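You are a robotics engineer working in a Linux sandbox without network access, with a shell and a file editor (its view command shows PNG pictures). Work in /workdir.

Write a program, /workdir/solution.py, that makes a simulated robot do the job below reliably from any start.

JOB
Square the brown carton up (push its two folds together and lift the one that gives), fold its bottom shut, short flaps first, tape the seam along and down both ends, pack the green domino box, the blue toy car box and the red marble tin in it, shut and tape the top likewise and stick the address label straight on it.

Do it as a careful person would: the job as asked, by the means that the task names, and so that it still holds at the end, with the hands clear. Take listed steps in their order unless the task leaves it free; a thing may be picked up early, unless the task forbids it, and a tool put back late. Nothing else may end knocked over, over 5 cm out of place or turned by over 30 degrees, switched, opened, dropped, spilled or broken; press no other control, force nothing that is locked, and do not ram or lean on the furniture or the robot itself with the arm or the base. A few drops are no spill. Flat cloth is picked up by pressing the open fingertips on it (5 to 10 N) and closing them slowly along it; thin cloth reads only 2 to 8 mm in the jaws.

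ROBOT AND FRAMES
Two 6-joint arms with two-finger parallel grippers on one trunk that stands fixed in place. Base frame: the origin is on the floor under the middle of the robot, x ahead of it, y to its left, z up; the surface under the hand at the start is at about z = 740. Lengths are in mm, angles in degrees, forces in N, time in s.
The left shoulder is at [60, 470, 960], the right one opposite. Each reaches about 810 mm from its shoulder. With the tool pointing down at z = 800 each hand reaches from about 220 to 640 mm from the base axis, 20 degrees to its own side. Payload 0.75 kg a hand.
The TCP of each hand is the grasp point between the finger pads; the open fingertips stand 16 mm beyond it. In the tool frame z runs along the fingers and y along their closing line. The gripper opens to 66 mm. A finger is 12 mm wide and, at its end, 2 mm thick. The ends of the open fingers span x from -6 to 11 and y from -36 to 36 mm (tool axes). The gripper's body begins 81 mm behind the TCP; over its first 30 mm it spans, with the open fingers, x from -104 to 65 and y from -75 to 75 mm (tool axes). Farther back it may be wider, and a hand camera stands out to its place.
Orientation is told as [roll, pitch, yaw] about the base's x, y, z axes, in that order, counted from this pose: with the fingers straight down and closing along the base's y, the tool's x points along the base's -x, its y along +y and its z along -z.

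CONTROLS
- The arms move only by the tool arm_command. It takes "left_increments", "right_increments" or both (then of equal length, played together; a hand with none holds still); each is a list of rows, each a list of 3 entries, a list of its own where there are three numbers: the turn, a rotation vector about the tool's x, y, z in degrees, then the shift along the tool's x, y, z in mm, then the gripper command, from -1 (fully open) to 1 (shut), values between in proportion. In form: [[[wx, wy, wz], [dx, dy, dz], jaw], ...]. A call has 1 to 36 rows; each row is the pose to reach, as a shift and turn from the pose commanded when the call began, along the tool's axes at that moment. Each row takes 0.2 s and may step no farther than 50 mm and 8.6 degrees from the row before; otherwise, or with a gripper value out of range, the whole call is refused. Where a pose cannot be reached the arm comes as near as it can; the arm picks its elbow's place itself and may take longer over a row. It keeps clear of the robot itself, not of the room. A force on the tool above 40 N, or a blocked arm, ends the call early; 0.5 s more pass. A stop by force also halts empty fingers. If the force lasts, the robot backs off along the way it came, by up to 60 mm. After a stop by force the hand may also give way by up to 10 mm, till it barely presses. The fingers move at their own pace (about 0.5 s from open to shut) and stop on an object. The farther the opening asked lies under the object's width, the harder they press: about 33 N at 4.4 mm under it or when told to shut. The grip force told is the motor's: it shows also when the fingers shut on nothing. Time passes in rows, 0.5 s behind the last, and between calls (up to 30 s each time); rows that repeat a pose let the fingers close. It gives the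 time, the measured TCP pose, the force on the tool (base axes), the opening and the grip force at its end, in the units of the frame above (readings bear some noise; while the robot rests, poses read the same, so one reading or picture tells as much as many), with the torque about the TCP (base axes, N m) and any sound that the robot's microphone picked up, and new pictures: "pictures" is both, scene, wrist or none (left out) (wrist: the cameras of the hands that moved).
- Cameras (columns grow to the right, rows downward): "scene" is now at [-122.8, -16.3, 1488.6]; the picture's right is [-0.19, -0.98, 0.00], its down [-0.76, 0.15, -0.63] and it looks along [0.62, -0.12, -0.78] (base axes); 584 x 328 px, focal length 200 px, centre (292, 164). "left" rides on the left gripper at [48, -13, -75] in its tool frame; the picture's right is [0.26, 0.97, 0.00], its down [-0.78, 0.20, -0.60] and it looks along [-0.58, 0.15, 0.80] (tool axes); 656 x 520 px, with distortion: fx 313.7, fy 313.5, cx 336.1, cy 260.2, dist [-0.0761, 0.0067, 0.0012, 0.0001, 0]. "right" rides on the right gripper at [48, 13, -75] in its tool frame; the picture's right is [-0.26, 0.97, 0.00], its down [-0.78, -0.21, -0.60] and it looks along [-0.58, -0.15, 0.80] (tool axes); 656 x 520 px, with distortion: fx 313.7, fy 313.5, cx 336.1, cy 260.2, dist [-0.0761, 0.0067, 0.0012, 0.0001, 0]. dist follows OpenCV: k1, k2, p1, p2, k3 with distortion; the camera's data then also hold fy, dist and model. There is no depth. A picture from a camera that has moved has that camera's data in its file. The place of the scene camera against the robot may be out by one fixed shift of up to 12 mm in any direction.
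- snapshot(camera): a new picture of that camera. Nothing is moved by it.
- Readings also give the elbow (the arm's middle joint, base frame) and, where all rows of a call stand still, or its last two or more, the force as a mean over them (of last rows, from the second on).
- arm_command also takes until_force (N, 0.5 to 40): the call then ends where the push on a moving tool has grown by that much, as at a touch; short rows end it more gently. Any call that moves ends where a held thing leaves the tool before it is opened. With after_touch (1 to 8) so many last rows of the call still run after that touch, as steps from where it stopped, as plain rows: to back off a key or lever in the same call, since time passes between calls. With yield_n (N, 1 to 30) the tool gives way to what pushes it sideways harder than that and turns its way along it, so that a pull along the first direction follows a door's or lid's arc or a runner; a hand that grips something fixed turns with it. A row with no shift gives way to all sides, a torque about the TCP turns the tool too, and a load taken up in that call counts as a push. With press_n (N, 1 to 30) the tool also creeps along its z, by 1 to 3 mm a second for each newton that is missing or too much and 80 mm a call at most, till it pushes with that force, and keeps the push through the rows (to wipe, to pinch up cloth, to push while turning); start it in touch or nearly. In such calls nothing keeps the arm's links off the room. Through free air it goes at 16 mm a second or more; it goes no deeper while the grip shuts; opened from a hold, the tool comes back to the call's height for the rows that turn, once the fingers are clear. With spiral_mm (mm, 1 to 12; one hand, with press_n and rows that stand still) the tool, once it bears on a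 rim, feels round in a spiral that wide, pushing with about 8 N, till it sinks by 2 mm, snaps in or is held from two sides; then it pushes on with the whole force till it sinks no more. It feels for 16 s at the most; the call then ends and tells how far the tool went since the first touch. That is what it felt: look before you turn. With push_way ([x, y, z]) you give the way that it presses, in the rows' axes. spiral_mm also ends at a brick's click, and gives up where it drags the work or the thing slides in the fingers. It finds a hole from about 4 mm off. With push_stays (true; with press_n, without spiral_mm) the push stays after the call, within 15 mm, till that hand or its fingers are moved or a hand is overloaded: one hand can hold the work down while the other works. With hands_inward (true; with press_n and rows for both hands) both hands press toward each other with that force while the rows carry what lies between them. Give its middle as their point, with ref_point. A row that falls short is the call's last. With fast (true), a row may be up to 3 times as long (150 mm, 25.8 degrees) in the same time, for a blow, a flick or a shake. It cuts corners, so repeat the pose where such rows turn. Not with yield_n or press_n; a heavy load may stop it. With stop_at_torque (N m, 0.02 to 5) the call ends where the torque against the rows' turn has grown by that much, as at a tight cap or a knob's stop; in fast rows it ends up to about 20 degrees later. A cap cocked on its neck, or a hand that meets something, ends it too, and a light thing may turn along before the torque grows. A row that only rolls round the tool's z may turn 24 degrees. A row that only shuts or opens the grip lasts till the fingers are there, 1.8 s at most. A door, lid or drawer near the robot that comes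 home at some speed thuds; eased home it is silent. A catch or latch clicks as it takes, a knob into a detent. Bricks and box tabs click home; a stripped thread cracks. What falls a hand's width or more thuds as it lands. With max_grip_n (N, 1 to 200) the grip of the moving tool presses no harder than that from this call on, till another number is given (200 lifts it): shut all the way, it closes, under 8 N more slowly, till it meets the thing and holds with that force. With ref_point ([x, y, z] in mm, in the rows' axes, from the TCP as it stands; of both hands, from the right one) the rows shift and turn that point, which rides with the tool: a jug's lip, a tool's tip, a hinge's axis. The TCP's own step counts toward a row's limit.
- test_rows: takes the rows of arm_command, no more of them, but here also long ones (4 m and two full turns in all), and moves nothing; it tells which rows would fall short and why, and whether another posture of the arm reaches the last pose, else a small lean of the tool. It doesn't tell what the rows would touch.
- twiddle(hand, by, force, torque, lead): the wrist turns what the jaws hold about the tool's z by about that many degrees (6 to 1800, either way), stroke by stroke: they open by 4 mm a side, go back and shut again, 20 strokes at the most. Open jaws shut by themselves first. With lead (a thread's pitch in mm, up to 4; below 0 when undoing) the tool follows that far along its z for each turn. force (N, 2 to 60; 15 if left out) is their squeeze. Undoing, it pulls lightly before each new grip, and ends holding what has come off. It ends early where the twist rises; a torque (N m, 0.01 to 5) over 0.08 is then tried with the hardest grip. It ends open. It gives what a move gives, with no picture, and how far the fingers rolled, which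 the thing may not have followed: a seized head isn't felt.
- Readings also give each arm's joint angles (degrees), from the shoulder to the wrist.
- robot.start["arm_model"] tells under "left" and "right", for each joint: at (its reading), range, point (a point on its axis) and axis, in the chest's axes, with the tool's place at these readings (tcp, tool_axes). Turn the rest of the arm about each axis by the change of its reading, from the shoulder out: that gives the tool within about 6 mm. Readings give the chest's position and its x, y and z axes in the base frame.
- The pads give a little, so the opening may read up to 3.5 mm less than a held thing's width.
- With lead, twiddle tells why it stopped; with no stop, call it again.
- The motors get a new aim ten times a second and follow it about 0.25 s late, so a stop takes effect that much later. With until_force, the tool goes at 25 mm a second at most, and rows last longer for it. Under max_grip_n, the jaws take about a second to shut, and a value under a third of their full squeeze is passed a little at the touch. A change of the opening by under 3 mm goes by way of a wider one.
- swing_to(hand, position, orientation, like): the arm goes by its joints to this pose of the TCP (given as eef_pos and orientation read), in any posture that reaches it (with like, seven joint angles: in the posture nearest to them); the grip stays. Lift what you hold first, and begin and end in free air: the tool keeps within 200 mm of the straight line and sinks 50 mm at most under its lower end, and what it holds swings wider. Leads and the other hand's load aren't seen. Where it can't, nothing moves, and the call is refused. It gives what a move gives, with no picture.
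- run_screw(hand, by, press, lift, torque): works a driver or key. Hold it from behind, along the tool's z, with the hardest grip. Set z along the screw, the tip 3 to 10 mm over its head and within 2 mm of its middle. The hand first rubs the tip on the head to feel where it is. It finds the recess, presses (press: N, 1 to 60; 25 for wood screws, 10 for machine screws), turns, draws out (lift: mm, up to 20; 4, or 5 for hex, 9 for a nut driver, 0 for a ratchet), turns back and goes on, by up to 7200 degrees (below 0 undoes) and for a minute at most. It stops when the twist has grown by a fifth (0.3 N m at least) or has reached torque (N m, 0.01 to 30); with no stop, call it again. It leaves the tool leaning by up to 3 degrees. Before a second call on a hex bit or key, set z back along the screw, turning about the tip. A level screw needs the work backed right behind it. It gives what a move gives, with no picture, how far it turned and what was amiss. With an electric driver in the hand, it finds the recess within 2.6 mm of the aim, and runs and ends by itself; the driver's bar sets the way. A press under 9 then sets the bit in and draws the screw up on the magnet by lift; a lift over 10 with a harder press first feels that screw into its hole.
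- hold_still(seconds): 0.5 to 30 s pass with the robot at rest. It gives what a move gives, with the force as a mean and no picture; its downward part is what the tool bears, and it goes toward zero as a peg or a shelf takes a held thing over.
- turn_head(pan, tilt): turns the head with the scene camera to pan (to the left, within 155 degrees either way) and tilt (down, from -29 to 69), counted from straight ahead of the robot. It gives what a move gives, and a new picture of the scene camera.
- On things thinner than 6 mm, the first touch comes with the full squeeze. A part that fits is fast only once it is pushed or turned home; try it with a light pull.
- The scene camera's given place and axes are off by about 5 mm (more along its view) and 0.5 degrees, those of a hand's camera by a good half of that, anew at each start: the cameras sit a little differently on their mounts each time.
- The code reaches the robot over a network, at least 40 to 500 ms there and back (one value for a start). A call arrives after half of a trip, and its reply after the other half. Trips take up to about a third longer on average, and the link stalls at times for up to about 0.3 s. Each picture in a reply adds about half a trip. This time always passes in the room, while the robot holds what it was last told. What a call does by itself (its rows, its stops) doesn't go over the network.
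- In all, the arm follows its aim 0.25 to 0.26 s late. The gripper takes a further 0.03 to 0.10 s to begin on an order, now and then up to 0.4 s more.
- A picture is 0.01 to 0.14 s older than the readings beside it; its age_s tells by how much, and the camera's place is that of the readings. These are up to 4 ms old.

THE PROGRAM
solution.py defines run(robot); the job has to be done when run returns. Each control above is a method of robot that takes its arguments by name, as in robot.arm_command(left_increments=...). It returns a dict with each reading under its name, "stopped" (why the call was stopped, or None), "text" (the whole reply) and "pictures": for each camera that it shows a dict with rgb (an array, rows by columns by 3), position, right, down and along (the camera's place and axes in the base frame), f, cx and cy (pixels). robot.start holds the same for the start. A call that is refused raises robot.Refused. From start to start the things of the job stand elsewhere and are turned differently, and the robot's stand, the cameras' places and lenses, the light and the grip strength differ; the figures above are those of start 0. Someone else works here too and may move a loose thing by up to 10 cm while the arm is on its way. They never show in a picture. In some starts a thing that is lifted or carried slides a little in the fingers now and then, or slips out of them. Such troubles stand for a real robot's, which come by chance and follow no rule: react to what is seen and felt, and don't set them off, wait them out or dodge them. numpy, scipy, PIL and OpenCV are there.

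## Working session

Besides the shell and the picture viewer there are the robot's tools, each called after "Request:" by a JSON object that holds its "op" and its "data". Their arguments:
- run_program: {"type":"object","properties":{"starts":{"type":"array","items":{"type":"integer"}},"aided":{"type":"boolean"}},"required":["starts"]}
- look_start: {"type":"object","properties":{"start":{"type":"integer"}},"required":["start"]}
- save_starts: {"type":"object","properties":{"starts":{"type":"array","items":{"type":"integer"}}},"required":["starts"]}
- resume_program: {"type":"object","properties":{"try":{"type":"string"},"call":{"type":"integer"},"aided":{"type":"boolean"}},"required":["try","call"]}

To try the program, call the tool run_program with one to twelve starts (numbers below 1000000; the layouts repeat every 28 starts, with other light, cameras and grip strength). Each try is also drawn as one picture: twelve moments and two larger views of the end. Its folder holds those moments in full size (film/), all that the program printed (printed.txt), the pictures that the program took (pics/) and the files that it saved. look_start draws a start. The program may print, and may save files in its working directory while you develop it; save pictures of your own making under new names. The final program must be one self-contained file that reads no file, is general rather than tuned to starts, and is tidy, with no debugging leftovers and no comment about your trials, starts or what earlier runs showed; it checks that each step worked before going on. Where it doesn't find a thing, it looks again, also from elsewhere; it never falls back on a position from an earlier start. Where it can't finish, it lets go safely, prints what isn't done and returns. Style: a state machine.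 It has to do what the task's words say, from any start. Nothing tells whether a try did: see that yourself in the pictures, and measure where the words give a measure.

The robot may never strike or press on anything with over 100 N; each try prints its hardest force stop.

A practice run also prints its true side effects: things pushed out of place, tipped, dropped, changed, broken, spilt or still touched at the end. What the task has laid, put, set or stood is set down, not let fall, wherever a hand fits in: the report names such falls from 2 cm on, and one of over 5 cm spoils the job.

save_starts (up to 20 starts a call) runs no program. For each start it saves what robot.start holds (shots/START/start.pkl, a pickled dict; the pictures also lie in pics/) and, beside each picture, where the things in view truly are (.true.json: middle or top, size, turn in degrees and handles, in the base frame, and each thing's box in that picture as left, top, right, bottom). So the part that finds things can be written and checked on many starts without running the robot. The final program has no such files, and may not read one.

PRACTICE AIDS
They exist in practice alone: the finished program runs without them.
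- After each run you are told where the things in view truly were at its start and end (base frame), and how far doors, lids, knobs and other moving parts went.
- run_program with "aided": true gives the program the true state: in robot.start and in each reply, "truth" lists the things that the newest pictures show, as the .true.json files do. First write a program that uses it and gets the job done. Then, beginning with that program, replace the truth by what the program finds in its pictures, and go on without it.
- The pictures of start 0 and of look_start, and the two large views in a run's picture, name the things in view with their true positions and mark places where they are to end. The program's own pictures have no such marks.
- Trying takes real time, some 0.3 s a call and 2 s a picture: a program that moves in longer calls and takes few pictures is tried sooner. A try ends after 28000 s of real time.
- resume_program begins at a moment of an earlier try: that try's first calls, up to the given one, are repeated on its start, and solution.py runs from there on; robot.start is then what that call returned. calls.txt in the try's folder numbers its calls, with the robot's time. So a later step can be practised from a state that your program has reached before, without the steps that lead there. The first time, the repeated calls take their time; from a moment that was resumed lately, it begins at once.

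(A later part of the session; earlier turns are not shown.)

```bash
cd /workdir; cat src/a_geo.py src/b_route.py src/c_rig.py
```

```text
import re
from collections import Counter, namedtuple
from functools import cached_property, partial

import numpy as np
import cv2
from scipy.linalg import block_diag
from scipy.sparse import coo_matrix
from scipy.sparse.csgraph import connected_components, shortest_path
from scipy.spatial import ConvexHull
from scipy.spatial.transform import Rotation

# ---------------------------------------------------------------- geometry

TABLE = 740.0
UP = np.array([0.0, 0.0, 1.0])
TOOL_DOWN = np.diag([-1.0, 1.0, -1.0])


def V(*values):
    return np.array(values, float)


def norm(v):
    return float(np.linalg.norm(v))


def unit(v):
    return np.asarray(v, float) / norm(v)


def wrap(angle, period=360.0):
    return (angle + period / 2) % period - period / 2


def sind(angle):
    return np.sin(np.radians(angle))


def cosd(angle):
    return np.cos(np.radians(angle))


def heading(v):
    return float(np.degrees(np.arctan2(v[1], v[0])))


def Rx(a):
    c, s = cosd(a), sind(a)
    return np.array([[1, 0, 0], [0, c, -s], [0, s, c]])


def Ry(a):
    c, s = cosd(a), sind(a)
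    return np.array([[c, 0, s], [0, 1, 0], [-s, 0, c]])


def Rz(a):
    c, s = cosd(a), sind(a)
    return np.array([[c, -s, 0], [s, c, 0], [0, 0, 1]])


def turn(vector):
    """Rotation matrix of a rotation vector in degrees."""
    return cv2.Rodrigues(np.radians(np.asarray(vector, float)))[0]


def turn_of(R):
    """Rotation vector, in degrees, of a rotation matrix."""
    return Rotation.from_matrix(R).as_rotvec(degrees=True)


def from_rpy(angles):
    return Rz(angles[2]) @ Ry(angles[1]) @ Rx(angles[0]) @ TOOL_DOWN


def to_rpy(R):
    return Rotation.from_matrix(R @ TOOL_DOWN).as_euler("xyz", degrees=True)


def axes(z, x=None, y=None):
    """Axes with the given z, and with x or y as near as can be to the given one."""
    z = unit(z)
    if x is not None:
        y = np.cross(z, x)
    x = unit(np.cross(y, z))
    return np.column_stack([x, np.cross(z, x), z])


class Pose:
    """A rigid frame. pose @ other chains frames; pose.at(...) maps points out of it."""

    def __init__(self, p, R=None):
        self.p = np.array(p, float)
        self.R = np.eye(3) if R is None else np.array(R, float)

    def __matmul__(self, other):
        return Pose(self.p + self.R @ other.p, self.R @ other.R)

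    def __add__(self, shift):
        return Pose(self.p + shift, self.R)

    def __sub__(self, shift):
        return Pose(self.p - shift, self.R)

    def inv(self):
        return Pose(-self.R.T @ self.p, self.R.T)

    def at(self, *point):
        return np.asarray(point[0] if len(point) == 1 else point, float) @ self.R.T + self.p

    def local(self, points):
        return (np.asarray(points, float) - self.p) @ self.R

    def shifted(self, *shift):
        return Pose(self.at(*shift), self.R)

    def turned(self, vector, about):
        R = turn(vector)
        return Pose(about + R @ (self.p - about), R @ self.R)

    def blend(self, other, t):
        return Pose(self.p + t * (other.p - self.p), self.R @ turn(t * turn_of(self.R.T @ other.R)))

    def gap(self, other):
        return norm(self.p - other.p), norm(turn_of(self.R.T @ other.R))

    @property
    def yaw(self):
        return heading(self.R[:, 0])


class Trouble(Exception):
    """A step that did not work out."""


# ---------------------------------------------------------------- arm kinematics

SHOULDER = {"left": V(60, 470, 960), "right": V(60, -470, 960)}
BASE = {side: Pose(point) for side, point in SHOULDER.items()}      # where calibration finds the shoulders to be
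SIDE = {"left": 1.0, "right": -1.0}
UPPER_ARM, ELBOW_KINK, FOREARM, HAND = 305.94, 11.31, 300.0, 199.8
JOINT_LOW = V(-175, -104, 2, -175, -105, -175)
JOINT_HIGH = V(175, 70, 178, 175, 126, 175)


def links(side, q, base=None):
    """Elbow, wrist centre and tool pose at the given joint angles, with the arm on its true base or another."""
    s, base = -SIDE[side], base or BASE[side]
    waist = base.R @ Rz(s * q[0])
    elbow = base.p + UPPER_ARM * (waist @ Ry(q[1] + ELBOW_KINK))[:, 2]
    forearm = waist @ Ry(q[1] + q[2])
    wrist = elbow + FOREARM * forearm[:, 2]
    R = forearm @ Rz(s * q[3]) @ Ry(q[4]) @ Rz(s * q[5])
    return elbow, wrist, Pose(wrist + HAND * R[:, 2], R)


def forward(side, q, base=None):
    return links(side, q, base)[2]


def levers(side, q):
    """How elbow, wrist and TCP move with each joint, in metres a radian: [joint, point, axis]."""
    def points(angles):
        elbow, wrist, tool = links(side, angles)
        return np.array([elbow, wrist, tool.p])
    return (np.array([points(q + 0.01 * row) for row in np.eye(6)]) - points(q)) / np.radians(10)


def postures(side, pose):
    """The two sets of joint angles that give a tool pose (none if it is too far)."""
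    s, pose = -SIDE[side], BASE[side].inv() @ pose
    w = pose.p - HAND * pose.R[:, 2]
    d = norm(w)
    if not 60 < d < UPPER_ARM + FOREARM - 0.3:
        return []
    lean = np.degrees(np.arctan2(np.hypot(w[0], w[1]), w[2]))
    q2 = lean - ELBOW_KINK - np.degrees(np.arccos((UPPER_ARM**2 + d * d - FOREARM**2) / (2 * UPPER_ARM * d)))
    q3 = lean - q2 + np.degrees(np.arccos((FOREARM**2 + d * d - UPPER_ARM**2) / (2 * FOREARM * d)))
    M = (Rz(heading(w)) @ Ry(q2 + q3)).T @ pose.R
    q4, q6 = heading(M[:, 2]), heading([-M[2, 0], M[2, 1]])
    q5 = np.degrees(np.arccos(np.clip(M[2, 2], -1, 1)))
    return [V(s * heading(w), q2, q3, s * wrap(q4 + flip), sign * q5, s * wrap(q6 + flip))
            for flip, sign in ((0, 1), (180, -1))]


def nearest_posture(side, pose, near):
    options = [near + wrap(q - near) for q in postures(side, pose)]
    return min(options, key=lambda q: norm(q - near)) if options else None


def within_reach(side, pose, reach=588.0):
    """The pose, leant about the fingertips toward the shoulder as far as the reach demands."""
    tips = pose.at(0, 0, 16)
    for _ in range(40):
        wrist = pose.at(0, 0, -HAND)
        if norm(wrist - SHOULDER[side]) <= reach:
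            break
        pose = pose.turned(unit(np.cross(wrist - tips, SHOULDER[side] - tips)), tips)
    return pose


def raised(side, q, rise):
    """Joint angles that put the TCP higher without use of the wrist, which may be near its dead point."""
    target, q = forward(side, q).p + rise * UP, np.array(q)
    for _ in range(3):
        q[:3] += np.degrees(np.linalg.solve(levers(side, q)[:3, 2].T, (target - forward(side, q).p) / 1000))
    return q


def slack(q):
    """Degrees left to the nearest joint limit; a nearly straight elbow counts as one."""
    return float(min(np.min(q - JOINT_LOW), np.min(JOINT_HIGH - q), q[2] - 22))

# ---------------------------------------------------------------- finding a free way


def lattice(xs, ys, zs):
    return np.array([(x, y, z) for x in xs for y in ys for z in zs], float)


GRIPPER_BODY = np.vstack([lattice((-18, 18), np.linspace(-78, 78, 5), (-75, -112)),
                          lattice((62,), (-34, 0, 34), (-75, -110)),
                          lattice((-115, -86, -58), (-21, 21), (-88, -120, -155)),
                          lattice((-32, 32), (-32, 32), (-150, -200))])


FINGER = [np.vstack([lattice((-6, 11), (0, 3), (17,)), lattice((-15, 18), (0, 25), (-38,))]),
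          lattice((-15, 18), (0, 42), (-40, -75))]


def hand_points(gap):
    """Points on the outside of a hand, in the tool frame. The fingers are wedges."""
    fingers = [lattice((-6 - 0.25 * d, 11 + 0.25 * d), np.array([-1, 1]) * (gap / 2 + 2 + min(0.45 * d, 24)), (16 - d,))
               for d in (0, 22, 44, 66)]
    return np.vstack(fingers + [GRIPPER_BODY])


def arm_parts(side, q, gap):
    """Fingers, limbs and gripper body as convex parts, to blank them out of pictures."""
    elbow, wrist, tool = links(side, q)
    fingers = [tool.at(part * V(1, s, 1) + V(0, s * gap / 2, 0)) for s in (-1, 1) for part in FINGER]
    limbs = [np.vstack([lattice((-42, 42), (-42, 42), (-42, 42)) + end for end in ends])
             for ends in ((SHOULDER[side], elbow), (elbow, wrist))]
    return fingers, limbs, tool.at(GRIPPER_BODY)


class Solids:
    """Convex parts to keep clear of, each given by its corner points."""

    def __init__(self, parts):
        faces = [np.unique(ConvexHull(part).equations.round(4), axis=0) for part in parts]
        self.faces, self.first = np.vstack(faces), np.cumsum([0] + [len(f) for f in faces[:-1]])

    def distance(self, points):
        """About how far each point is from the nearest part; below zero inside."""
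        return np.maximum.reduceat(points @ self.faces[:, :3].T + self.faces[:, 3], self.first, axis=1).min(1)


ORIGIN = Pose((0, 0, 0))
FURNITURE = [lattice((0, 2000), (-2000, 2000), (0, TABLE)), lattice((-500, 185), (-800, 800), (0, 833)),
             Pose((630, 0, TABLE), Ry(22)).at(lattice((0, 300), (-395, 110), (0, 320)))]    # table, stand, instruction card


def clearance(arm, q, solids):
    """The least distance from hand, load and forearm to the solids."""
    elbow, wrist, tool = links(arm.side, q)
    outline = tool.at(np.vstack([hand_points(arm.gap), arm.load]))
    return min(solids.distance(outline).min(), solids.distance(np.linspace(elbow, wrist, 6)).min() - 40)


def room_taken(arm):
    """An arm where it stands, as parts for the other one to avoid."""
    elbow, wrist, tool = links(arm.side, arm.q_goal)
    forearm = Pose(elbow, axes(wrist - elbow, x=UP)).at(lattice((-40, 40), (-40, 40), (-40, FOREARM + 40)))
    return [forearm] + [tool.at(part) for part in (hand_points(arm.gap), arm.load) if len(part)]


def joint_length(a, b):
    return norm((a - b) * V(1, 1, 0.8, 0.4, 0.5, 0.25))


def find_route(arm, target, solids, margin=28.0):
    """Joint angles to pass, the target last, that keep the arm clear of the solids."""
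    nodes = [arm.q_goal, target]
    ends = [(forward(arm.side, q), clearance(arm, q, solids)) for q in nodes]

    def free(q):
        tool = forward(arm.side, q)
        needed = min([margin] + [room - 4 + 0.15 * norm(tool.p - pose.p) for pose, room in ends])
        return slack(q) >= 0 and clearance(arm, q, solids) >= needed

    def open_between(a, b):
        steps = np.linspace(a, b, int(joint_length(a, b) / 1.5) + 2)
        return all(free(q) for q in np.random.default_rng(0).permutation(steps))

    random = np.random.default_rng(0)
    shut = set()
    for _ in range(8):
        while True:
            cost = np.array([[0 if (i, j) in shut else joint_length(a, b) + 10 for j, b in enumerate(nodes)]
                             for i, a in enumerate(nodes)])
            before = shortest_path(cost, indices=0, return_predecessors=True)[1]
            if before[1] < 0:
                break
            way = [1]
            while way[0]:
                way.insert(0, before[way[0]])
            blocked = next(((i, j) for i, j in zip(way, way[1:]) if not open_between(nodes[i], nodes[j])), None)
            if blocked is None:
                return [nodes[i] for i in way[1:]]
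            shut |= {blocked, blocked[::-1]}
        for t in np.repeat((0, 0.5, 1), 5):
            q = nodes[0] + t * (target - nodes[0]) + random.normal(V(-6, -14, 0, 0, 0, 0), V(10, 10, 12, 10, 14, 10))
            if free(q):
                nodes.append(q)
    raise Trouble("there is no free way for the %s arm" % arm.side)

# ---------------------------------------------------------------- moving the arms

OPEN, SHUT = -1.0, 1.0
Row = namedtuple("Row", "aim q play jaw push")


def jaw_for(gap):
    return float(np.clip(1 - gap / 33.0, OPEN, SHUT))


class Arm:
    """One arm. All poses and joint angles are true ones, that is readings plus offsets."""

    SOFTNESS = V(0.33, 0.21, 0.2, 0.72, 0.3, 2.0)    # degrees that each joint gives per N m
    MASSES = V(0.92, 0.87, 0.3)                      # kg, as if at elbow, wrist and TCP

    def __init__(self, side):
        self.side = side
        self.offsets = np.zeros(6)      # true joint angles less the motors' readings
        self.mount = None               # the hand camera in the tool frame
        self.table_colour = None        # as that camera sees it
        self.q_read = None
        self.aim = None                 # pose last commanded, as the motors count
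        self.unsure = True              # whether that pose is in doubt, as at first and after a stop
        self.q_goal = None              # joint angles last asked for
        self.play = np.zeros(6)         # the way each joint last moved, -1 to 1
        self.trim = np.zeros(6)         # lag that the friction model leaves over
        self.push = np.zeros(3)         # force that the tool is to exert
        self.jaw = OPEN
        self.force = np.zeros(3)
        self.gap = 66.0
        self.held = None                # the thing in the fingers
        self.hold = None                # its pose in the tool frame

    def read(self, reply):
        self.q_read = np.delete(V(*reply[self.side + "_joint angles"]), 2)
        self.as_read = Pose(reply[self.side + "_eef_pos"], from_rpy(reply[self.side + "_orientation"]))
        self.force = V(*reply[self.side + "_ft_force"])
        self.gap = reply[self.side + "_finger_gap"]

    @property
    def q(self):
        return self.q_read + self.offsets

    @property
    def pose(self):
        return forward(self.side, self.q)

    @property
    def goal(self):
        return forward(self.side, self.q_goal)

    @property
    def tips(self):
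        return self.pose.at(0, 0, 16)

    @property
    def load(self):
        """Points on what the hand holds, in the tool frame."""
        return self.hold.at(self.held.bulk) if self.held else np.zeros((0, 3))

    def command_for(self, q, play, push=(0, 0, 0)):
        """The pose to command so that weight, friction and the push leave the joints at q."""
        arms = levers(self.side, q)
        load = -9.81 * arms[:, :, 2] @ self.MASSES
        sag = V(0, 0.31, -0.16, 0, 0.05, 0) + V(0, 0.165, 0.13, 0.86, 0.26, 0) * load
        friction = V(0.18, 0.52, 0.43, 0.15, 0.26, 0.2) + V(0, 0.098, 0, 0.25, 0.07, 0) * np.abs(load)
        give = self.SOFTNESS * (arms[:, 2] @ push)
        return forward(self.side, q - self.offsets - sag + friction * play - self.trim + give, Pose(SHOULDER[self.side]))

    def solve(self, pose, near=None):
        q = nearest_posture(self.side, pose, self.q_goal if near is None else near)
        if q is None or slack(q) < 0:
            raise Trouble("the %s hand cannot reach %s" % (self.side, np.round(pose.p)))
        return q


class Rig:
    """Both arms, and the calls that move them."""

    ROW, ROWS = (49.0, 8.4), 36

    def __init__(self, robot):
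        self.robot = robot
        self.left, self.right = self.arms = Arm("left"), Arm("right")
        self.things = []                # what stands on the table
        self.fences = []                # further parts to keep out of
        self.head = ORIGIN              # correction to the told pose of the scene camera
        self.table_colour = None        # as that camera sees it
        self.take(robot.start)
        for arm in self.arms:
            arm.aim, arm.q_goal = arm.as_read, arm.q
            arm.mount = arm.as_read.inv() @ mount_of(robot.start["pictures"][arm.side])

    def take(self, reply):
        for arm in self.arms:
            if arm.side + "_eef_pos" in reply:
                arm.read(reply)
                if arm.held:
                    arm.held.pose = arm.pose @ arm.hold
        return reply

    def call(self, name, **arguments):
        return self.take(getattr(self.robot, name)(**arguments))

    def swing(self, arm, q, push=(0, 0, 0)):
        """Go by the joints through free air. This also makes the commanded pose known exactly."""
        arm.play = np.clip(np.trunc((q - arm.q) / 0.3), -1, 1)
        arm.trim = np.zeros(6)
        aim = arm.command_for(q, arm.play, push)
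        self.call("swing_to", hand=arm.side, position=aim.p.tolist(), orientation=to_rpy(aim.R).tolist(),
                  like=np.insert(q - arm.offsets, 2, 0).tolist())
        arm.aim, arm.q_goal, arm.unsure = aim, np.array(q), False

    def run(self, joints, jaws=None, push=None, rest=False, **options):
        """Play lists of joint angles, one list for each moving arm, in step. Trouble if that is stopped.

        jaws gives lists of gripper commands likewise, push the forces to build up on the way.
        With rest the command ends in the middle of the friction, where the joints do not creep.
        """
        count = max(len(qs) for qs in joints.values())
        plan = {}
        for arm, qs in joints.items():
            grips, force = (jaws or {}).get(arm, [arm.jaw]), (push or {}).get(arm, arm.push)
            plan[arm] = [(qs[min(i, len(qs) - 1)], grips[min(i, len(grips) - 1)],
                          arm.push + (force - arm.push) * min(i + 1, count) / count, i < count + 2)
                         for i in range(count + 3 * rest)]
        done, slips = 0, 0
        while done < count + 3 * rest:
            rows, reached = self.rows_for({arm: steps[done:] for arm, steps in plan.items()})
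            stop = self.send(rows, options)
            if not stop:
                done += reached[-1]
                continue
            # Fingers that only brush past card count as holding it, so this stop can be idle.
            slips += 1
            if "left the tool" not in stop or slips > 8 or any(arm.held and arm.gap < arm.held.width / 2 for arm in joints):
                raise Trouble(stop.splitlines()[0])
            for arm in joints:
                self.swing(arm, arm.q, plan[arm][min(done + reached[-1], count) - 1][2])
            row = re.search(r"row (\d+)", stop)
            done += ([0] + reached)[min(int(row.group(1)) - 1, len(reached))] if row else 0

    def rows_for(self, plan):
        """Rows for one call, and for each row how many steps of the plan are done after it."""
        last = {arm: Row(arm.aim, arm.q_goal, arm.play, arm.jaw, arm.push) for arm in plan}
        rows, reached = {arm: [] for arm in plan}, []
        for i, steps in enumerate(zip(*plan.values())):
            new, parts = {}, 1
            for arm, (q, jaw, force, moving) in zip(plan, steps):
                play = np.clip(last[arm].play + (q - last[arm].q) / 0.15, -1, 1) * moving
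                arm.trim = arm.trim * np.exp(-np.abs(q - last[arm].q) / 4)
                new[arm] = Row(arm.command_for(q, play, force), q, play, jaw, force)
                parts = max(parts, *np.ceil(np.divide(last[arm].aim.gap(new[arm].aim), self.ROW)).astype(int))
            if len(reached) + parts > self.ROWS and reached:
                break
            for arm in plan:
                rows[arm] += [new[arm]._replace(aim=last[arm].aim.blend(new[arm].aim, t))
                              for t in np.arange(1, parts + 1) / parts]
            reached += [i] * (parts - 1) + [i + 1]
            last = new
        return rows, reached

    def send(self, rows, options):
        """One call of arm_command. Gives the reason if it was stopped."""
        arguments = dict(options, pictures="none")
        for arm, arm_rows in rows.items():
            steps = [(arm.aim.inv() @ row.aim, row.jaw) for row in arm_rows]
            arguments[arm.side + "_increments"] = [[turn_of(s.R).tolist(), s.p.tolist(), float(jaw)] for s, jaw in steps]
        reply = self.call("arm_command", **arguments)
        for arm, arm_rows in rows.items():
            if reply["stopped"]:
                row = min(arm_rows, key=lambda r: sum(r.aim.gap(arm.as_read)))
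                arm.aim, arm.q_goal, arm.jaw, arm.push, arm.unsure = arm.as_read, arm.q, row.jaw, np.zeros(3), True
            else:
                arm.aim, arm.q_goal, arm.play, arm.jaw, arm.push = arm_rows[-1]
        return reply["stopped"]

    def move(self, paths, step=25.0, spin=6.0, hold=0, **options):
        """Move tools along straight lines. paths maps arms to their poses, or is a list of such maps."""
        if isinstance(paths, list):
            paths = {arm: [stage[arm] for stage in paths] for arm in paths[0]}
        paths = {arm: p if isinstance(p, list) else [p] for arm, p in paths.items()}
        now = {arm: arm.goal for arm in paths}
        joints = {arm: [] for arm in paths}
        for i in range(max(len(p) for p in paths.values())):
            ahead = {arm: p[min(i, len(p) - 1)] for arm, p in paths.items()}
            parts = max(1, *(int(np.ceil(max(np.divide(now[arm].gap(ahead[arm]), (step, spin))) - 1e-6)) for arm in paths))
            for arm in paths:
                for t in np.arange(1, parts + 1) / parts:
                    joints[arm].append(arm.solve(now[arm].blend(ahead[arm], t), joints[arm][-1] if joints[arm] else None))
            now = ahead
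        self.run({arm: qs + qs[-1:] * hold for arm, qs in joints.items()}, **options)

    def glide(self, arm, stops, step=42.0, spin=7.5, **options):
        """Move by the joints, evenly, through a list of joint angles."""
        joints, q = [], arm.q_goal
        for stop in stops:
            probe = [forward(arm.side, q + t * (stop - q)) for t in np.linspace(0, 1, 9)]
            parts = max(max(np.divide(a.gap(b), (step, spin))) for a, b in zip(probe, probe[1:])) * 8
            parts = int(np.ceil(max(parts, np.abs(stop - q).max() / 10, 1)))
            joints += [q + t * (stop - q) for t in np.arange(1, parts + 1) / parts]
            q = stop
        self.run({arm: joints}, **options)

    def other(self, arm):
        return self.left if arm is self.right else self.right

    def standing(self, *but):
        """The things with a known place that are in no hand."""
        return [t for t in self.things if t.pose and t not in but + (self.left.held, self.right.held)]

    def surroundings(self, *but):
        return FURNITURE + self.fences + [part for thing in self.standing(*but) for part in thing.room_taken()]

    def obstacles(self, arm):
        return Solids(self.surroundings() + room_taken(self.other(arm)))

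    def posture_for(self, arm, poses):
        """Joint angles for the first pose, such that the others can follow without a wrist flip."""
        best = None
        for first in postures(arm.side, poses[0]):
            qs = [first]
            for a, b in zip(poses, poses[1:]):
                for t in (0.25, 0.5, 0.75, 1):
                    qs.append(None if qs[-1] is None else nearest_posture(arm.side, a.blend(b, t), qs[-1]))
            if qs[-1] is not None and min(map(slack, qs)) >= 0:
                cost = joint_length(first, arm.q_goal) + 8 * max(12 - min(map(slack, qs)), 0) + 40 * (first[4] < 0)
                if best is None or cost < best[0]:
                    best = cost, first
        if best is None:
            raise Trouble("the %s hand cannot reach %s" % (arm.side, np.round(poses[0].p)))
        return best[1]

    def travel(self, arm, *poses, jaw=None):
        """Go round all obstacles to the first pose, or to joint angles. The other poses are the ones to follow."""
        target = self.posture_for(arm, poses) if isinstance(poses[0], Pose) else poses[0]
        jaw = arm.jaw if jaw is None else jaw
        arm.gap = max(arm.gap, 33 * (1 - jaw))
        self.glide(arm, find_route(arm, target, self.obstacles(arm)), jaws={arm: [jaw]}, rest=not arm.unsure)
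        if arm.unsure:
            self.swing(arm, target, arm.push)

    def settle(self, *arms, within=2.5, tries=2):
        """Correct what is left between the goal and the reading. For free air only."""
        for _ in range(tries):
            off = [a for a in arms if a.pose.gap(a.goal)[0] > within or a.pose.gap(a.goal)[1] > 0.4 * within]
            if not off:
                return
            for arm in off:
                error = arm.q - arm.q_goal
                error[np.abs(error) < V(0.06, 0.06, 0.08, 0.15, 0.15, 0.25)] = 0
                reverse = error * arm.play > 0
                error[reverse & (np.abs(error) < 0.25)] = 0
                arm.play = np.where(error != 0, -np.sign(error), arm.play)
                arm.trim = np.clip(np.where(reverse & (error != 0), -0.1 * np.sign(error), arm.trim + error), -2, 2)
            self.run({arm: [arm.q_goal] for arm in off}, rest=True)

    def grip(self, jaws, rows=3, **options):
        self.run({arm: [arm.q_goal] * rows for arm in jaws}, {arm: [jaw] for arm, jaw in jaws.items()}, **options)

    def press(self, forces, rows=3):
        self.run({arm: [arm.q_goal] * rows for arm in forces}, push=forces)

    def picture(self, arm=None):
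        """A new picture of an arm's camera, or of the scene camera, with its true place."""
        name = arm.side if arm else "scene"
        data = self.call("snapshot", camera=name)["pictures"][name]
        hands = []
        for each in self.arms:
            fingers, limbs, body = arm_parts(each.side, each.q, each.gap)
            hands += fingers + limbs + [body] * (each is not arm)
        return Camera(data, arm.pose @ arm.mount if arm else self.head @ mount_of(data), hands, (arm or self).table_colour)
```

```bash
cd /workdir; cat src/d_cam.py src/f_things.py src/g_bench.py src/y_run.py
```

```text
# ---------------------------------------------------------------- cameras and colours


def mount_of(data):
    """The pose (x right, y down, z along) that the robot tells for a picture."""
    return Pose(data["position"], axes(data["along"], x=data["right"]))


def ramp(values, low, high):
    return np.clip((values - low) / (high - low), 0, 1)


class Camera:
    """A picture, freed of lens distortion, with the pose that it was taken from."""

    def __init__(self, data, pose, hands=(), table_colour=None):
        rgb = np.asarray(data["rgb"], np.uint8)
        zoom = 2 if data["f"] < 250 else 1
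        self.pose, self.hands, self.table_colour = pose, hands, table_colour
        self.size = (rgb.shape[1] * zoom, rgb.shape[0] * zoom)
        self.f, self.centre = data["f"] * zoom * 0.96, V(data["cx"], data["cy"]) * zoom
        lens = np.array([[data["f"], 0, data["cx"]], [0, data.get("fy", data["f"]), data["cy"]], [0, 0, 1]])
        ideal = np.array([[self.f, 0, self.centre[0]], [0, self.f, self.centre[1]], [0, 0, 1]])
        maps = cv2.initUndistortRectifyMap(lens, V(*data.get("dist", np.zeros(5))), None, ideal, self.size, cv2.CV_32FC1)
        self.rgb = cv2.remap(rgb, *maps, cv2.INTER_CUBIC, borderMode=cv2.BORDER_REPLICATE)

    def project(self, points):
        local = self.pose.local(points)
        return self.centre + self.f * local[..., :2] / np.maximum(local[..., 2:], 1.0)

    def on_level(self, pixel, z):
        ray = self.pose.R @ np.append((pixel - self.centre) / self.f, 1)
        return self.pose.p + ray * (z - self.pose.p[2]) / min(ray[2], -1e-3)

    def silhouette(self, parts, near=12.0):
        """The mask that convex parts, each given by its corner points, cover in the picture."""
        mask = np.zeros(self.size[::-1], np.uint8)
        for points in parts:
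            local = self.pose.local(points)
            ahead, behind = local[local[:, 2] >= near], local[local[:, 2] < near][:, None]
            cuts = ahead + (behind - ahead) * (ahead[:, 2:] - near) / (ahead[:, 2:] - behind[:, :, 2:])
            local = np.vstack([ahead, cuts.reshape(-1, 3)])
            if len(local):
                pixels = np.clip(self.centre + self.f * local[:, :2] / local[:, 2:], -2e4, 2e4)
                cv2.fillConvexPoly(mask, cv2.convexHull(np.round(16 * pixels).astype(np.int32)), 1, cv2.LINE_8, 4)
        return mask

    @cached_property
    def clear(self):
        """Where the robot is not in the way."""
        return 1 - cv2.dilate(self.silhouette(self.hands), np.ones((7, 7), np.uint8))

    def pixels_at(self, points):
        """Rows and columns of those points that the picture shows."""
        pixels = np.round(self.project(points)).astype(int)
        columns, rows = pixels[((pixels >= 0) & (pixels < self.size)).all(1)].T
        return rows[self.clear[rows, columns] > 0], columns[self.clear[rows, columns] > 0]

    @cached_property
    def colours(self):
        """How surely each pixel has each of the job's colours, from 0 to 1, judged against the table's."""
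        r, g, b = np.moveaxis(np.log(cv2.GaussianBlur(self.rgb.astype(np.float32), None, 0.8) + 3) - self.table_colour, 2, 0)
        warm, cool, light = r - g, b - g, np.maximum(np.maximum(r, g), b)
        lit = ramp(light, -1.35, -0.95)
        brownish = ramp(cool, -0.09, -0.19) * ramp(warm, -0.12, -0.02) * ramp(warm + 0.6 * cool, 0.22, 0.08) * lit
        return {"lit": lit, "brown": brownish, "table": ramp(np.hypot(warm, cool), 0.14, 0.1) * ramp(np.abs(g), 0.7, 0.5),
                "orange": brownish * ramp(warm - cool, 0.5, 0.7) * ramp(warm, 0.12, 0.2),
                "red": ramp(warm + 0.4 * cool, 0.3, 0.55) * lit,
                "green": ramp(warm + cool, -0.2, -0.45) * ramp(cool, 0.15, 0.05) * ramp(warm, -0.15, -0.25) * lit,
                "blue": ramp(cool - warm, 0.45, 0.7) * ramp(cool, 0.15, 0.28) * lit,
                "yellow": ramp(cool, -0.3, -0.6) * ramp(warm + 0.15 * cool, 0.08, 0) * ramp(light, 0, 0.3),
                "white": ramp(light - 2.5 * np.maximum(warm, -0.14), 0.55, 0.85) * ramp(np.hypot(warm + 0.1, cool), 0.24, 0.17)}

    def share(self, colour, points):
        """How much of a colour the picture shows at these points, and how many of them it shows."""
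        seen = self.pixels_at(points)
        return float(self.colours[colour][seen].sum() / max(len(seen[0]), 1)), len(seen[0]) / len(points)


def table_colour(cameras):
    """The colour that these pictures show the bare table in, as logarithms."""
    points = lattice(np.linspace(300, 700, 40), np.linspace(-560, 420, 60), (TABLE,))
    logs = np.log(np.vstack([camera.rgb[camera.pixels_at(points)] for camera in cameras]) + 3.0)
    tints = logs[:, [0, 2]] - logs[:, 1:2]
    middle = V(0.15, -0.12)
    for radius in (0.15, 0.1, 0.07, 0.05, 0.05):
        near = np.linalg.norm(tints - middle, axis=1) < radius
        middle = np.median(tints[near], axis=0) if near.any() else middle
    return (np.median(logs[near if near.any() else ~near, 1]) + V(middle[0], 0, middle[1])).astype(np.float32)


def table_edge(camera):
    """How far ahead the table begins, or comes out from under the robot's stand."""
    rows = [lattice((x,), range(-500, 300, 5), (TABLE,)) for x in range(400, 220, -5)]
    shares = V(*(camera.share("table", row)[0] + camera.share("brown", row)[0] for row in rows))
    return rows[np.cumsum(shares - 0.62).argmax()][0, 0]

# ---------------------------------------------------------------- the things, and finding them in pictures

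CARD, LENGTH, WIDTH, FLAP = 3.5, 240.0, 170.0, 86.0     # the carton's card, inner length and width, and flaps
END, FLANK = LENGTH / 2 + CARD, WIDTH / 2 + CARD        # from its middle to the outside of its walls
BOTTOM_UP, UPRIGHT = 187.0, 103.0                       # height of the long flaps' creases, in the two ways it stands
ROLLER, ROLLER_RADIUS = V(143, -49, 29), 11.5           # in the tape gun's frame
GUN_WEIGHT = 3.5


def box(length, width, low, high):
    return lattice((-length / 2, length / 2), (-width / 2, width / 2), (low, high))


def drum(x, y, radius, low, high):
    return np.array([(x + radius * cosd(a), y + radius * sind(a), z) for a in range(0, 360, 15) for z in (low, high)])


def cuboid(length, width, height):
    return [box(length, width, 0, height)]


def tin():
    return [drum(0, 0, 27.5, 0, 52)]


def label():
    """The label as it sticks out of its feeder."""
    return [box(92, 100, 75, 75.2)]


def lying_carton(angle):
    """The open tube on its long wall, from flat (0) to square (90). The frame is under that wall's middle."""
    rise = V(WIDTH * cosd(angle), 0, WIDTH * sind(angle) - 2.5 * cosd(angle))
    folds = [V(-LENGTH / 2, 0, CARD), V(LENGTH / 2, 0, CARD), V(LENGTH / 2, 0, CARD) + rise, V(-LENGTH / 2, 0, CARD) + rise]
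    parts = []
    for a, b, inset in zip(folds, folds[1:] + folds[:1], (3, 5, 3, 5)):
        wall = Pose((a + b) / 2, axes(np.cross(b - a, (0, -1, 0)), x=b - a))
        parts += [wall.at(box(norm(b - a), 101, 0, CARD)), wall.at(box(norm(b - a) - 2 * inset, 101 + 2 * FLAP, 0, CARD))]
    return parts


def standing_carton(crease, skew, near, far, right, left):
    """The carton on end, with the angles of its upper flaps. The frame is under its middle, x from near to far."""
    shear = np.array([[1, sind(skew), 0], [0, cosd(skew), 0], [0, 0, 1]])
    parts = [box(2 * END, 2 * FLANK, 0, crease - 3)]
    for yaw, out, span, height, angle in ((180, END, WIDTH, crease - 4, near), (0, END, WIDTH, crease - 4, far),
                                          (-90, FLANK, LENGTH, crease, right), (90, FLANK, LENGTH, crease, left)):
        hinge = Pose((0, 0, 0), Rz(yaw)) @ Pose((out - CARD / 2, 0, height), Ry(-angle))
        parts.append(hinge.at(box(CARD, span - 2, -2, FLAP)))
    return [part @ shear.T for part in parts]


def tape_gun():
    """Handle, roll and the tape on its way to the roller, with the gun lying on its side."""
    return [lattice((-152, -25), (-27, -7), (14, 44)), drum(38.5, 9.5, 53, 4, 56),
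            np.vstack([lattice((80,), (40, 42), (5, 53)), lattice((130, 132), (-53,), (5, 53))])]


class Thing:
    """Something with a pose and perhaps angles. Its shape is a list of convex parts in its own frame.

    width is what it reads in the fingers, unseen are points of it that do not show in its colours,
    and yaws are the ways it may be turned.
    """

    def __init__(self, name, shape, colours, print_colours=(), angles=(), width=0.0, unseen=(), yaws=range(0, 360, 15)):
        self.name, self.shape, self.colours, self.print_colours = name, shape, colours, print_colours
        self.width, self.unseen, self.yaws = width, np.reshape(unseen, (-1, 3)), yaws
        self.pose, self.angles = None, V(*angles)

    @property
    def points(self):
        return np.vstack(self.shape(*self.angles))

    @property
    def bulk(self):
        return np.vstack([self.points, self.unseen])

    @property
    def middle(self):
        return self.pose.at((self.points.min(0) + self.points.max(0)) / 2)

    def parts(self, change=None):
        pose, angles = (self.pose, self.angles) if change is None else self.changed(change)
        return [pose.at(part) for part in self.shape(*angles)]

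    def changed(self, change):
        return self.pose @ Pose(change[3:6], turn(change[:3])), self.angles + change[6:]

    def room_taken(self):
        """Convex parts for the arms to avoid. A hollow thing counts as filled."""
        parts = self.shape(*self.angles)
        parts = [self.points] if len(self.angles) else parts + [self.unseen] * (len(self.unseen) > 0)
        return [self.pose.at(part) for part in parts]

    def evidence(self, camera, others):
        """Where the picture has the thing's colours, and how much each pixel counts."""
        colours = camera.colours
        counts = camera.clear * colours["lit"] * (1 - cv2.dilate(camera.silhouette(others), np.ones((7, 7), np.uint8)))
        for name in self.print_colours:
            counts = counts * (1 - cv2.dilate(colours[name], np.ones((3, 3), np.uint8)))
        found = np.maximum.reduce([colours[name] for name in self.colours])
        return cv2.morphologyEx(found, cv2.MORPH_CLOSE, np.ones((5, 5), np.uint8)), counts


Match = namedtuple("Match", "quality seen")


def on_table(shift, spin, *angles):
    """How far each unknown of a fit may be from its guess, for a thing that stands on a level."""
    return V(0, 0, spin, shift, shift, 0, *angles)


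def fit(thing, cameras, spread, others=(), coarsest=16):
    """Move the thing till its outline matches the pictures; others are parts to blank out.

    Gives how well the outline matches (1 is perfect), and how much of it shows.
    """
    points = thing.pose.at(thing.points)
    radius = np.linalg.norm(points - points.mean(0), axis=1).max()
    lever = np.concatenate([np.full(3, 57.3 / radius), np.ones(3), np.full(len(thing.angles), 0.6)])
    windows = []
    for camera in cameras:
        scale = camera.f / norm(points.mean(0) - camera.pose.p)
        left, top, wide, high = cv2.boundingRect(camera.silhouette(thing.parts()))
        pad = int(scale * (20 + 4 * coarsest))
        crop = np.s_[max(top - pad, 0):top + high + pad, max(left - pad, 0):left + wide + pad]
        if min(wide, high) > 2:
            windows.append((camera, crop, scale, *(layer[crop] for layer in thing.evidence(camera, others))))
    if not windows:
        return Match(0.0, 0.0)

    def misfit(change, cell):
        parts, result = thing.parts(change), []
        for camera, crop, scale, found, counts in windows:
            residual = (camera.silhouette(parts)[crop] - found) * counts
            size = np.maximum(np.round(V(*found.shape[::-1]) / (cell * scale)), 2).astype(int)
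            coarse = cv2.GaussianBlur(cv2.resize(residual, tuple(size), interpolation=cv2.INTER_AREA), None, 0.8)
            result.append(coarse.ravel() * np.sqrt(0.15 * cell**3 * min(scale, 1) ** 2))
        return np.concatenate(result)

    free = np.flatnonzero(spread)
    change, prior = np.zeros(len(spread)), np.diag(spread[free] ** -2.0)
    for cell in [c for c in (32, 16, 8, 4, 2) if c <= coarsest]:
        for _ in range(6):
            probes = np.diag(lever * max(cell / 2, 1.5))[free]
            slope = np.array([(misfit(change + p, cell) - misfit(change - p, cell)) / (2 * p.sum()) for p in probes])
            normal = slope @ slope.T + prior
            step = -np.linalg.solve(normal, slope @ misfit(change, cell) + prior @ change[free])
            size = np.abs(step / lever[free]).max() / cell
            change[free] += step / max(size / 1.5, 1)
            if size < 0.15:
                break
    thing.pose, thing.angles = thing.changed(change)
    tally = np.zeros((2, 3))
    for camera, crop, scale, found, counts in windows:
        mask = camera.silhouette(thing.parts())[crop]
        for row, region in zip(tally, (mask, 1 - mask)):
            depth = cv2.distanceTransform(region, cv2.DIST_L2, 3)
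            band = (depth > 1 + scale) & (depth < 3 + 6 * scale)
            row += (found * counts)[band].sum(), counts[band].sum(), band.sum()
    inside, outside = tally[:, 0] / np.maximum(tally[:, 1], 30)
    return Match(inside - outside, tally[0, 1] / max(tally[0, 2], 1))


def search(thing, camera, others=(), level=TABLE):
    """Look for the thing anywhere on the table in one picture, and leave it at the best place."""
    found, counts = thing.evidence(camera, others)
    top = level + thing.points[:, 2].max()
    table = camera.silhouette([lattice((215, 740), (-640, 500), (TABLE, top))])
    gain = (2 * found - 1) * counts
    blobs = cv2.morphologyEx(((found * counts > 0.4) * table).astype(np.uint8), cv2.MORPH_CLOSE, np.ones((5, 5), np.uint8))
    _, _, stats, centres = cv2.connectedComponentsWithStats(blobs)
    middles = [part.mean(0) for part in thing.shape(*thing.angles)[:2]] + [thing.points.mean(0)]
    results = [(0.0, Match(0.0, 0.0), thing.pose)]
    for blob in np.argsort(-stats[1:, cv2.CC_STAT_AREA])[:6] + 1:
        guesses = []
        for yaw in thing.yaws:
            for middle in middles:
                thing.pose = Pose(camera.on_level(centres[blob], level + middle[2]) - Rz(yaw) @ middle, Rz(yaw))
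                guesses.append((gain[camera.silhouette(thing.parts()) > 0].sum(), thing.pose))
        worth, thing.pose = max(guesses, key=lambda guess: guess[0])
        if worth > 0.2 * camera.silhouette(thing.parts()).sum():
            match = fit(thing, [camera], on_table(40, 30, *0 * thing.angles), others)
            results.append((match.quality * np.sqrt(match.seen), match, thing.pose))
    _, match, thing.pose = max(results, key=lambda result: result[0])
    return match

# ---------------------------------------------------------------- looking, picking up and putting down

PARK = V(0, 0, 90, 0, 85, 0)
NO_PUSH = np.zeros(3)


def slant(lean, x, y):
    """The direction that leans from straight down toward (x, y)."""
    return V(x * sind(lean), y * sind(lean), -cosd(lean))


def hand(frame, tips, pointing, x):
    """The tool pose with the fingertips at a point of a frame, and the tool's z and x along its directions."""
    return frame @ Pose(tips, axes(pointing, x=V(*x))).shifted(0, 0, -16)


def place(x, y, yaw):
    return Pose((x, y, TABLE), Rz(yaw))


class Bench(Rig):
    """The robot with its skills for any loose thing."""

    @property
    def free_arms(self):
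        return [arm for arm in self.arms if not arm.push.any()]

    def park(self, *arms):
        for arm in arms or self.free_arms:
            self.travel(arm, PARK, jaw=None if arm.held else OPEN)

    def view(self, arm, target, offset):
        """A hand camera's picture of the target from about that offset, with the target clear of the fingers."""
        obstacles = self.obstacles(arm)
        home = unit(SHOULDER[arm.side] + V(150, 0, 250) - target - offset)
        for eye in target + offset + np.outer((0, 35, 70, 110, 160), home):
            options = []
            for spin in range(0, 360, 15):
                camera = Pose(eye, axes(target - eye, x=V(0, 1, 0.01)) @ Rz(spin) @ Rx(-18))
                options += [q for q in postures(arm.side, camera @ arm.mount.inv())[:1] if slack(q) > 6 and q[4] > 18]
            options.sort(key=lambda q: joint_length(q, V(*q[:3], 0, 70, 0)) + 0.5 * joint_length(q, arm.q_goal))
            for q in options:
                if clearance(arm, q, obstacles) > 30:
                    self.travel(arm, q, jaw=None if arm.held else OPEN)
                    return self.picture(arm)
        raise Trouble("the %s camera cannot get a view" % arm.side)

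    def in_the_way(self, thing):
        """Parts of other things that could be taken for this one."""
        return [part for other in self.things if other.pose and other is not thing
                and set(other.colours) & set(thing.colours + ["orange"] * ("brown" in thing.colours)) for part in other.parts()]

    def confirm(self, thing, cameras, spread, seen=0.3, coarsest=16):
        """Fit the thing to pictures. If they do not bear that out, it is left as it was."""
        before = thing.pose, thing.angles
        match = fit(thing, cameras, spread, self.in_the_way(thing), coarsest)
        if match.quality < 0.6 or match.seen < seen:
            thing.pose, thing.angles = before
        return thing.pose is not before[0]

    def spot(self, thing, camera):
        """Search one picture for the thing. If it is not there, it is left as it was."""
        before = thing.pose
        match = search(thing, camera, self.in_the_way(thing))
        if match.quality < 0.6 or match.seen < 0.45:
            thing.pose = before
        return thing.pose is not before

    def find(self, thing, scene=None):
        """Search the whole table: from the head, and then from both hands at several places."""
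        if scene is None:
            self.park()
        if self.spot(thing, scene or self.picture()):
            return
        for arm, x, y in ((self.left, 450, 230), (self.right, 450, -400), (self.left, 450, -30), (self.right, 600, -150),
                          (self.left, 300, 200), (self.right, 300, -300)):
            if arm in self.free_arms:
                if self.spot(thing, self.view(arm, V(x, y, TABLE), V(-60, 60 * SIDE[arm.side], 430))):
                    return
                self.park(arm)
        raise Trouble("the %s is not to be found" % thing.name)

    def locate(self, thing, arm):
        """Measure a small thing's pose from close by."""
        if not thing.pose:
            self.find(thing)
        for offset in (V(-60, 20, 240), V(-40, 90, 260), V(-130, -30, 280)):
            camera = self.view(arm, thing.middle, offset * V(1, SIDE[arm.side], 1))
            if self.confirm(thing, [camera], on_table(20, 15), seen=0.6):
                return
            self.find(thing)
        raise Trouble("the %s is not clear to see" % thing.name)

    def has_moved(self, thing, camera, by):
        """Whether a new picture shows that the thing is not where it was measured."""
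        before = thing.pose
        match = fit(thing, [camera], on_table(by, 0.6 * by, *0 * thing.angles), self.in_the_way(thing))
        shift = np.linalg.norm(thing.pose.at(thing.points) - before.at(thing.points), axis=1).max()
        if shift < by or match.quality < 0.6:
            thing.pose = before
        return match.seen > 0.15 and (shift >= by or match.quality < 0.45)

    def room(self, stages, *but):
        """The least clearance over poses of the hands; far below zero if one is out of reach."""
        solids, least = Solids(self.surroundings(*but)), 1e3
        for arm in stages[0]:
            try:
                q = self.posture_for(arm, [stage[arm] for stage in stages])
            except Trouble:
                return -1e3
            for stage in stages:
                q = nearest_posture(arm.side, stage[arm], q)
                least = min(least, clearance(arm, q, solids), 1.5 * abs(q[4]), 5 * slack(q))
        return least

    def roomiest(self, options, stages_of, *but, enough=15.0):
        """The first option whose poses have room enough, or else the first with about the most."""
        rooms = []
        for option in options:
            rooms.append((self.room(stages_of(option), *but), option))
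            if rooms[-1][0] >= enough:
                return option
        best = max(room for room, _ in rooms)
        return next(option for room, option in rooms if room > best - 2)

    def pick_up(self, arm, thing, grasps, opening, weight):
        """Take a thing by the best of some grasps, which are tool poses in its frame.

        Where room is short the hand comes askew, and the closing fingers turn the thing.
        """
        def tool(grasp, skew):
            return thing.pose @ grasp.turned(skew * UP, grasp.p)

        for _ in range(4):
            self.locate(thing, arm)
            grasp, skew = self.roomiest([(grasp, skew) for skew in (0, 6, -6, 12, -12) for grasp in grasps],
                                        lambda option: [{arm: tool(*option)}], thing, enough=12)
            q = self.posture_for(arm, [tool(grasp, skew)])
            self.travel(arm, raised(arm.side, q, 70))
            self.glide(arm, [raised(arm.side, q, thing.points[:, 2].max() + 16 - grasp.at(0, 0, 16)[2])], step=15)
            self.settle(arm, within=1.5)
            if not self.has_moved(thing, self.picture(arm), 6):
                self.glide(arm, [q], step=6, jaws={arm: [jaw_for(opening)]})
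                self.settle(arm, within=2)
                self.grip({arm: SHUT})
                if abs(arm.gap - thing.width) < 5:
                    break
                self.grip({arm: jaw_for(opening)})
            self.rise(arm, 70)
        else:
            raise Trouble("the %s could not be picked up" % thing.name)
        off = tool(grasp, skew).local(arm.pose.p) * V(1, 0, 1)
        arm.held, arm.hold, self.taken_at = thing, grasp.shifted(*off).inv(), arm.q
        self.rise(arm, 20, step=5, push={arm: weight * UP})
        self.rise(arm, 50)

    def rise(self, arm, by, step=15, **options):
        self.glide(arm, [raised(arm.side, arm.q_goal, by)], step=step, **options)

    def check_hold(self, arm):
        """See whether the thing has slid in the fingers, and allow for that."""

    def let_go(self, arm):
        thing, arm.held = arm.held, None
        self.grip({arm: jaw_for(thing.width + 14)})

    def put_back(self, arm):
        """Set what the hand holds down where it was taken from."""
        self.travel(arm, raised(arm.side, self.taken_at, 70))
        self.rise(arm, -56)
        self.settle(arm)
        self.rise(arm, -15, step=3, push={arm: NO_PUSH})
        self.let_go(arm)
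        self.rise(arm, 80)

    def back_off(self):
        """Stop pushing, put down what is held, and get the hands clear."""
        for arm in self.arms:
            if arm.held and arm.gap < arm.held.width / 2:
                arm.held.pose, arm.held = None, None
            if clearance(arm, arm.q, self.obstacles(arm)) < 25:
                if not arm.held and arm.gap < 30:
                    self.grip({arm: jaw_for(min(arm.gap + 20, 36))})
                away = arm.goal.shifted(0, 0, -25)
                self.move({arm: [within_reach(arm.side, away + z * UP) for z in (5, 60)]}, step=10, push={arm: NO_PUSH})
        for arm in self.arms:
            if arm.held:
                self.put_back(arm)
        self.park()

    # ------------------------------------------------------------ running the states

    def recover(self):
        """Get clear, see how the carton stands, and take up the step that failed."""
        self.back_off()
        if self.failed not in ("calibrate", "survey"):
            self.look_at_carton()
        return {"fetch_gun": "hold_shut", "tape": "check_tape"}.get(self.failed, self.failed)

    def work(self, state):
        visits = Counter()
        while state != "done":
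            step = (state, self.failed if state == "recover" else None, self.crease, len(self.to_pack))
            self.attempt, visits[step] = visits[step], visits[step] + 1
            if self.attempt > 4:
                print("Not done:", state)
                return
            try:
                state = getattr(self, state)()
            except (Trouble, self.robot.Refused) as trouble:
                print("%s: %s" % (state, trouble))
                self.failed, state = self.failed if state == "recover" else state, "recover"


def run(robot):
    Job(robot).work("calibrate")
```

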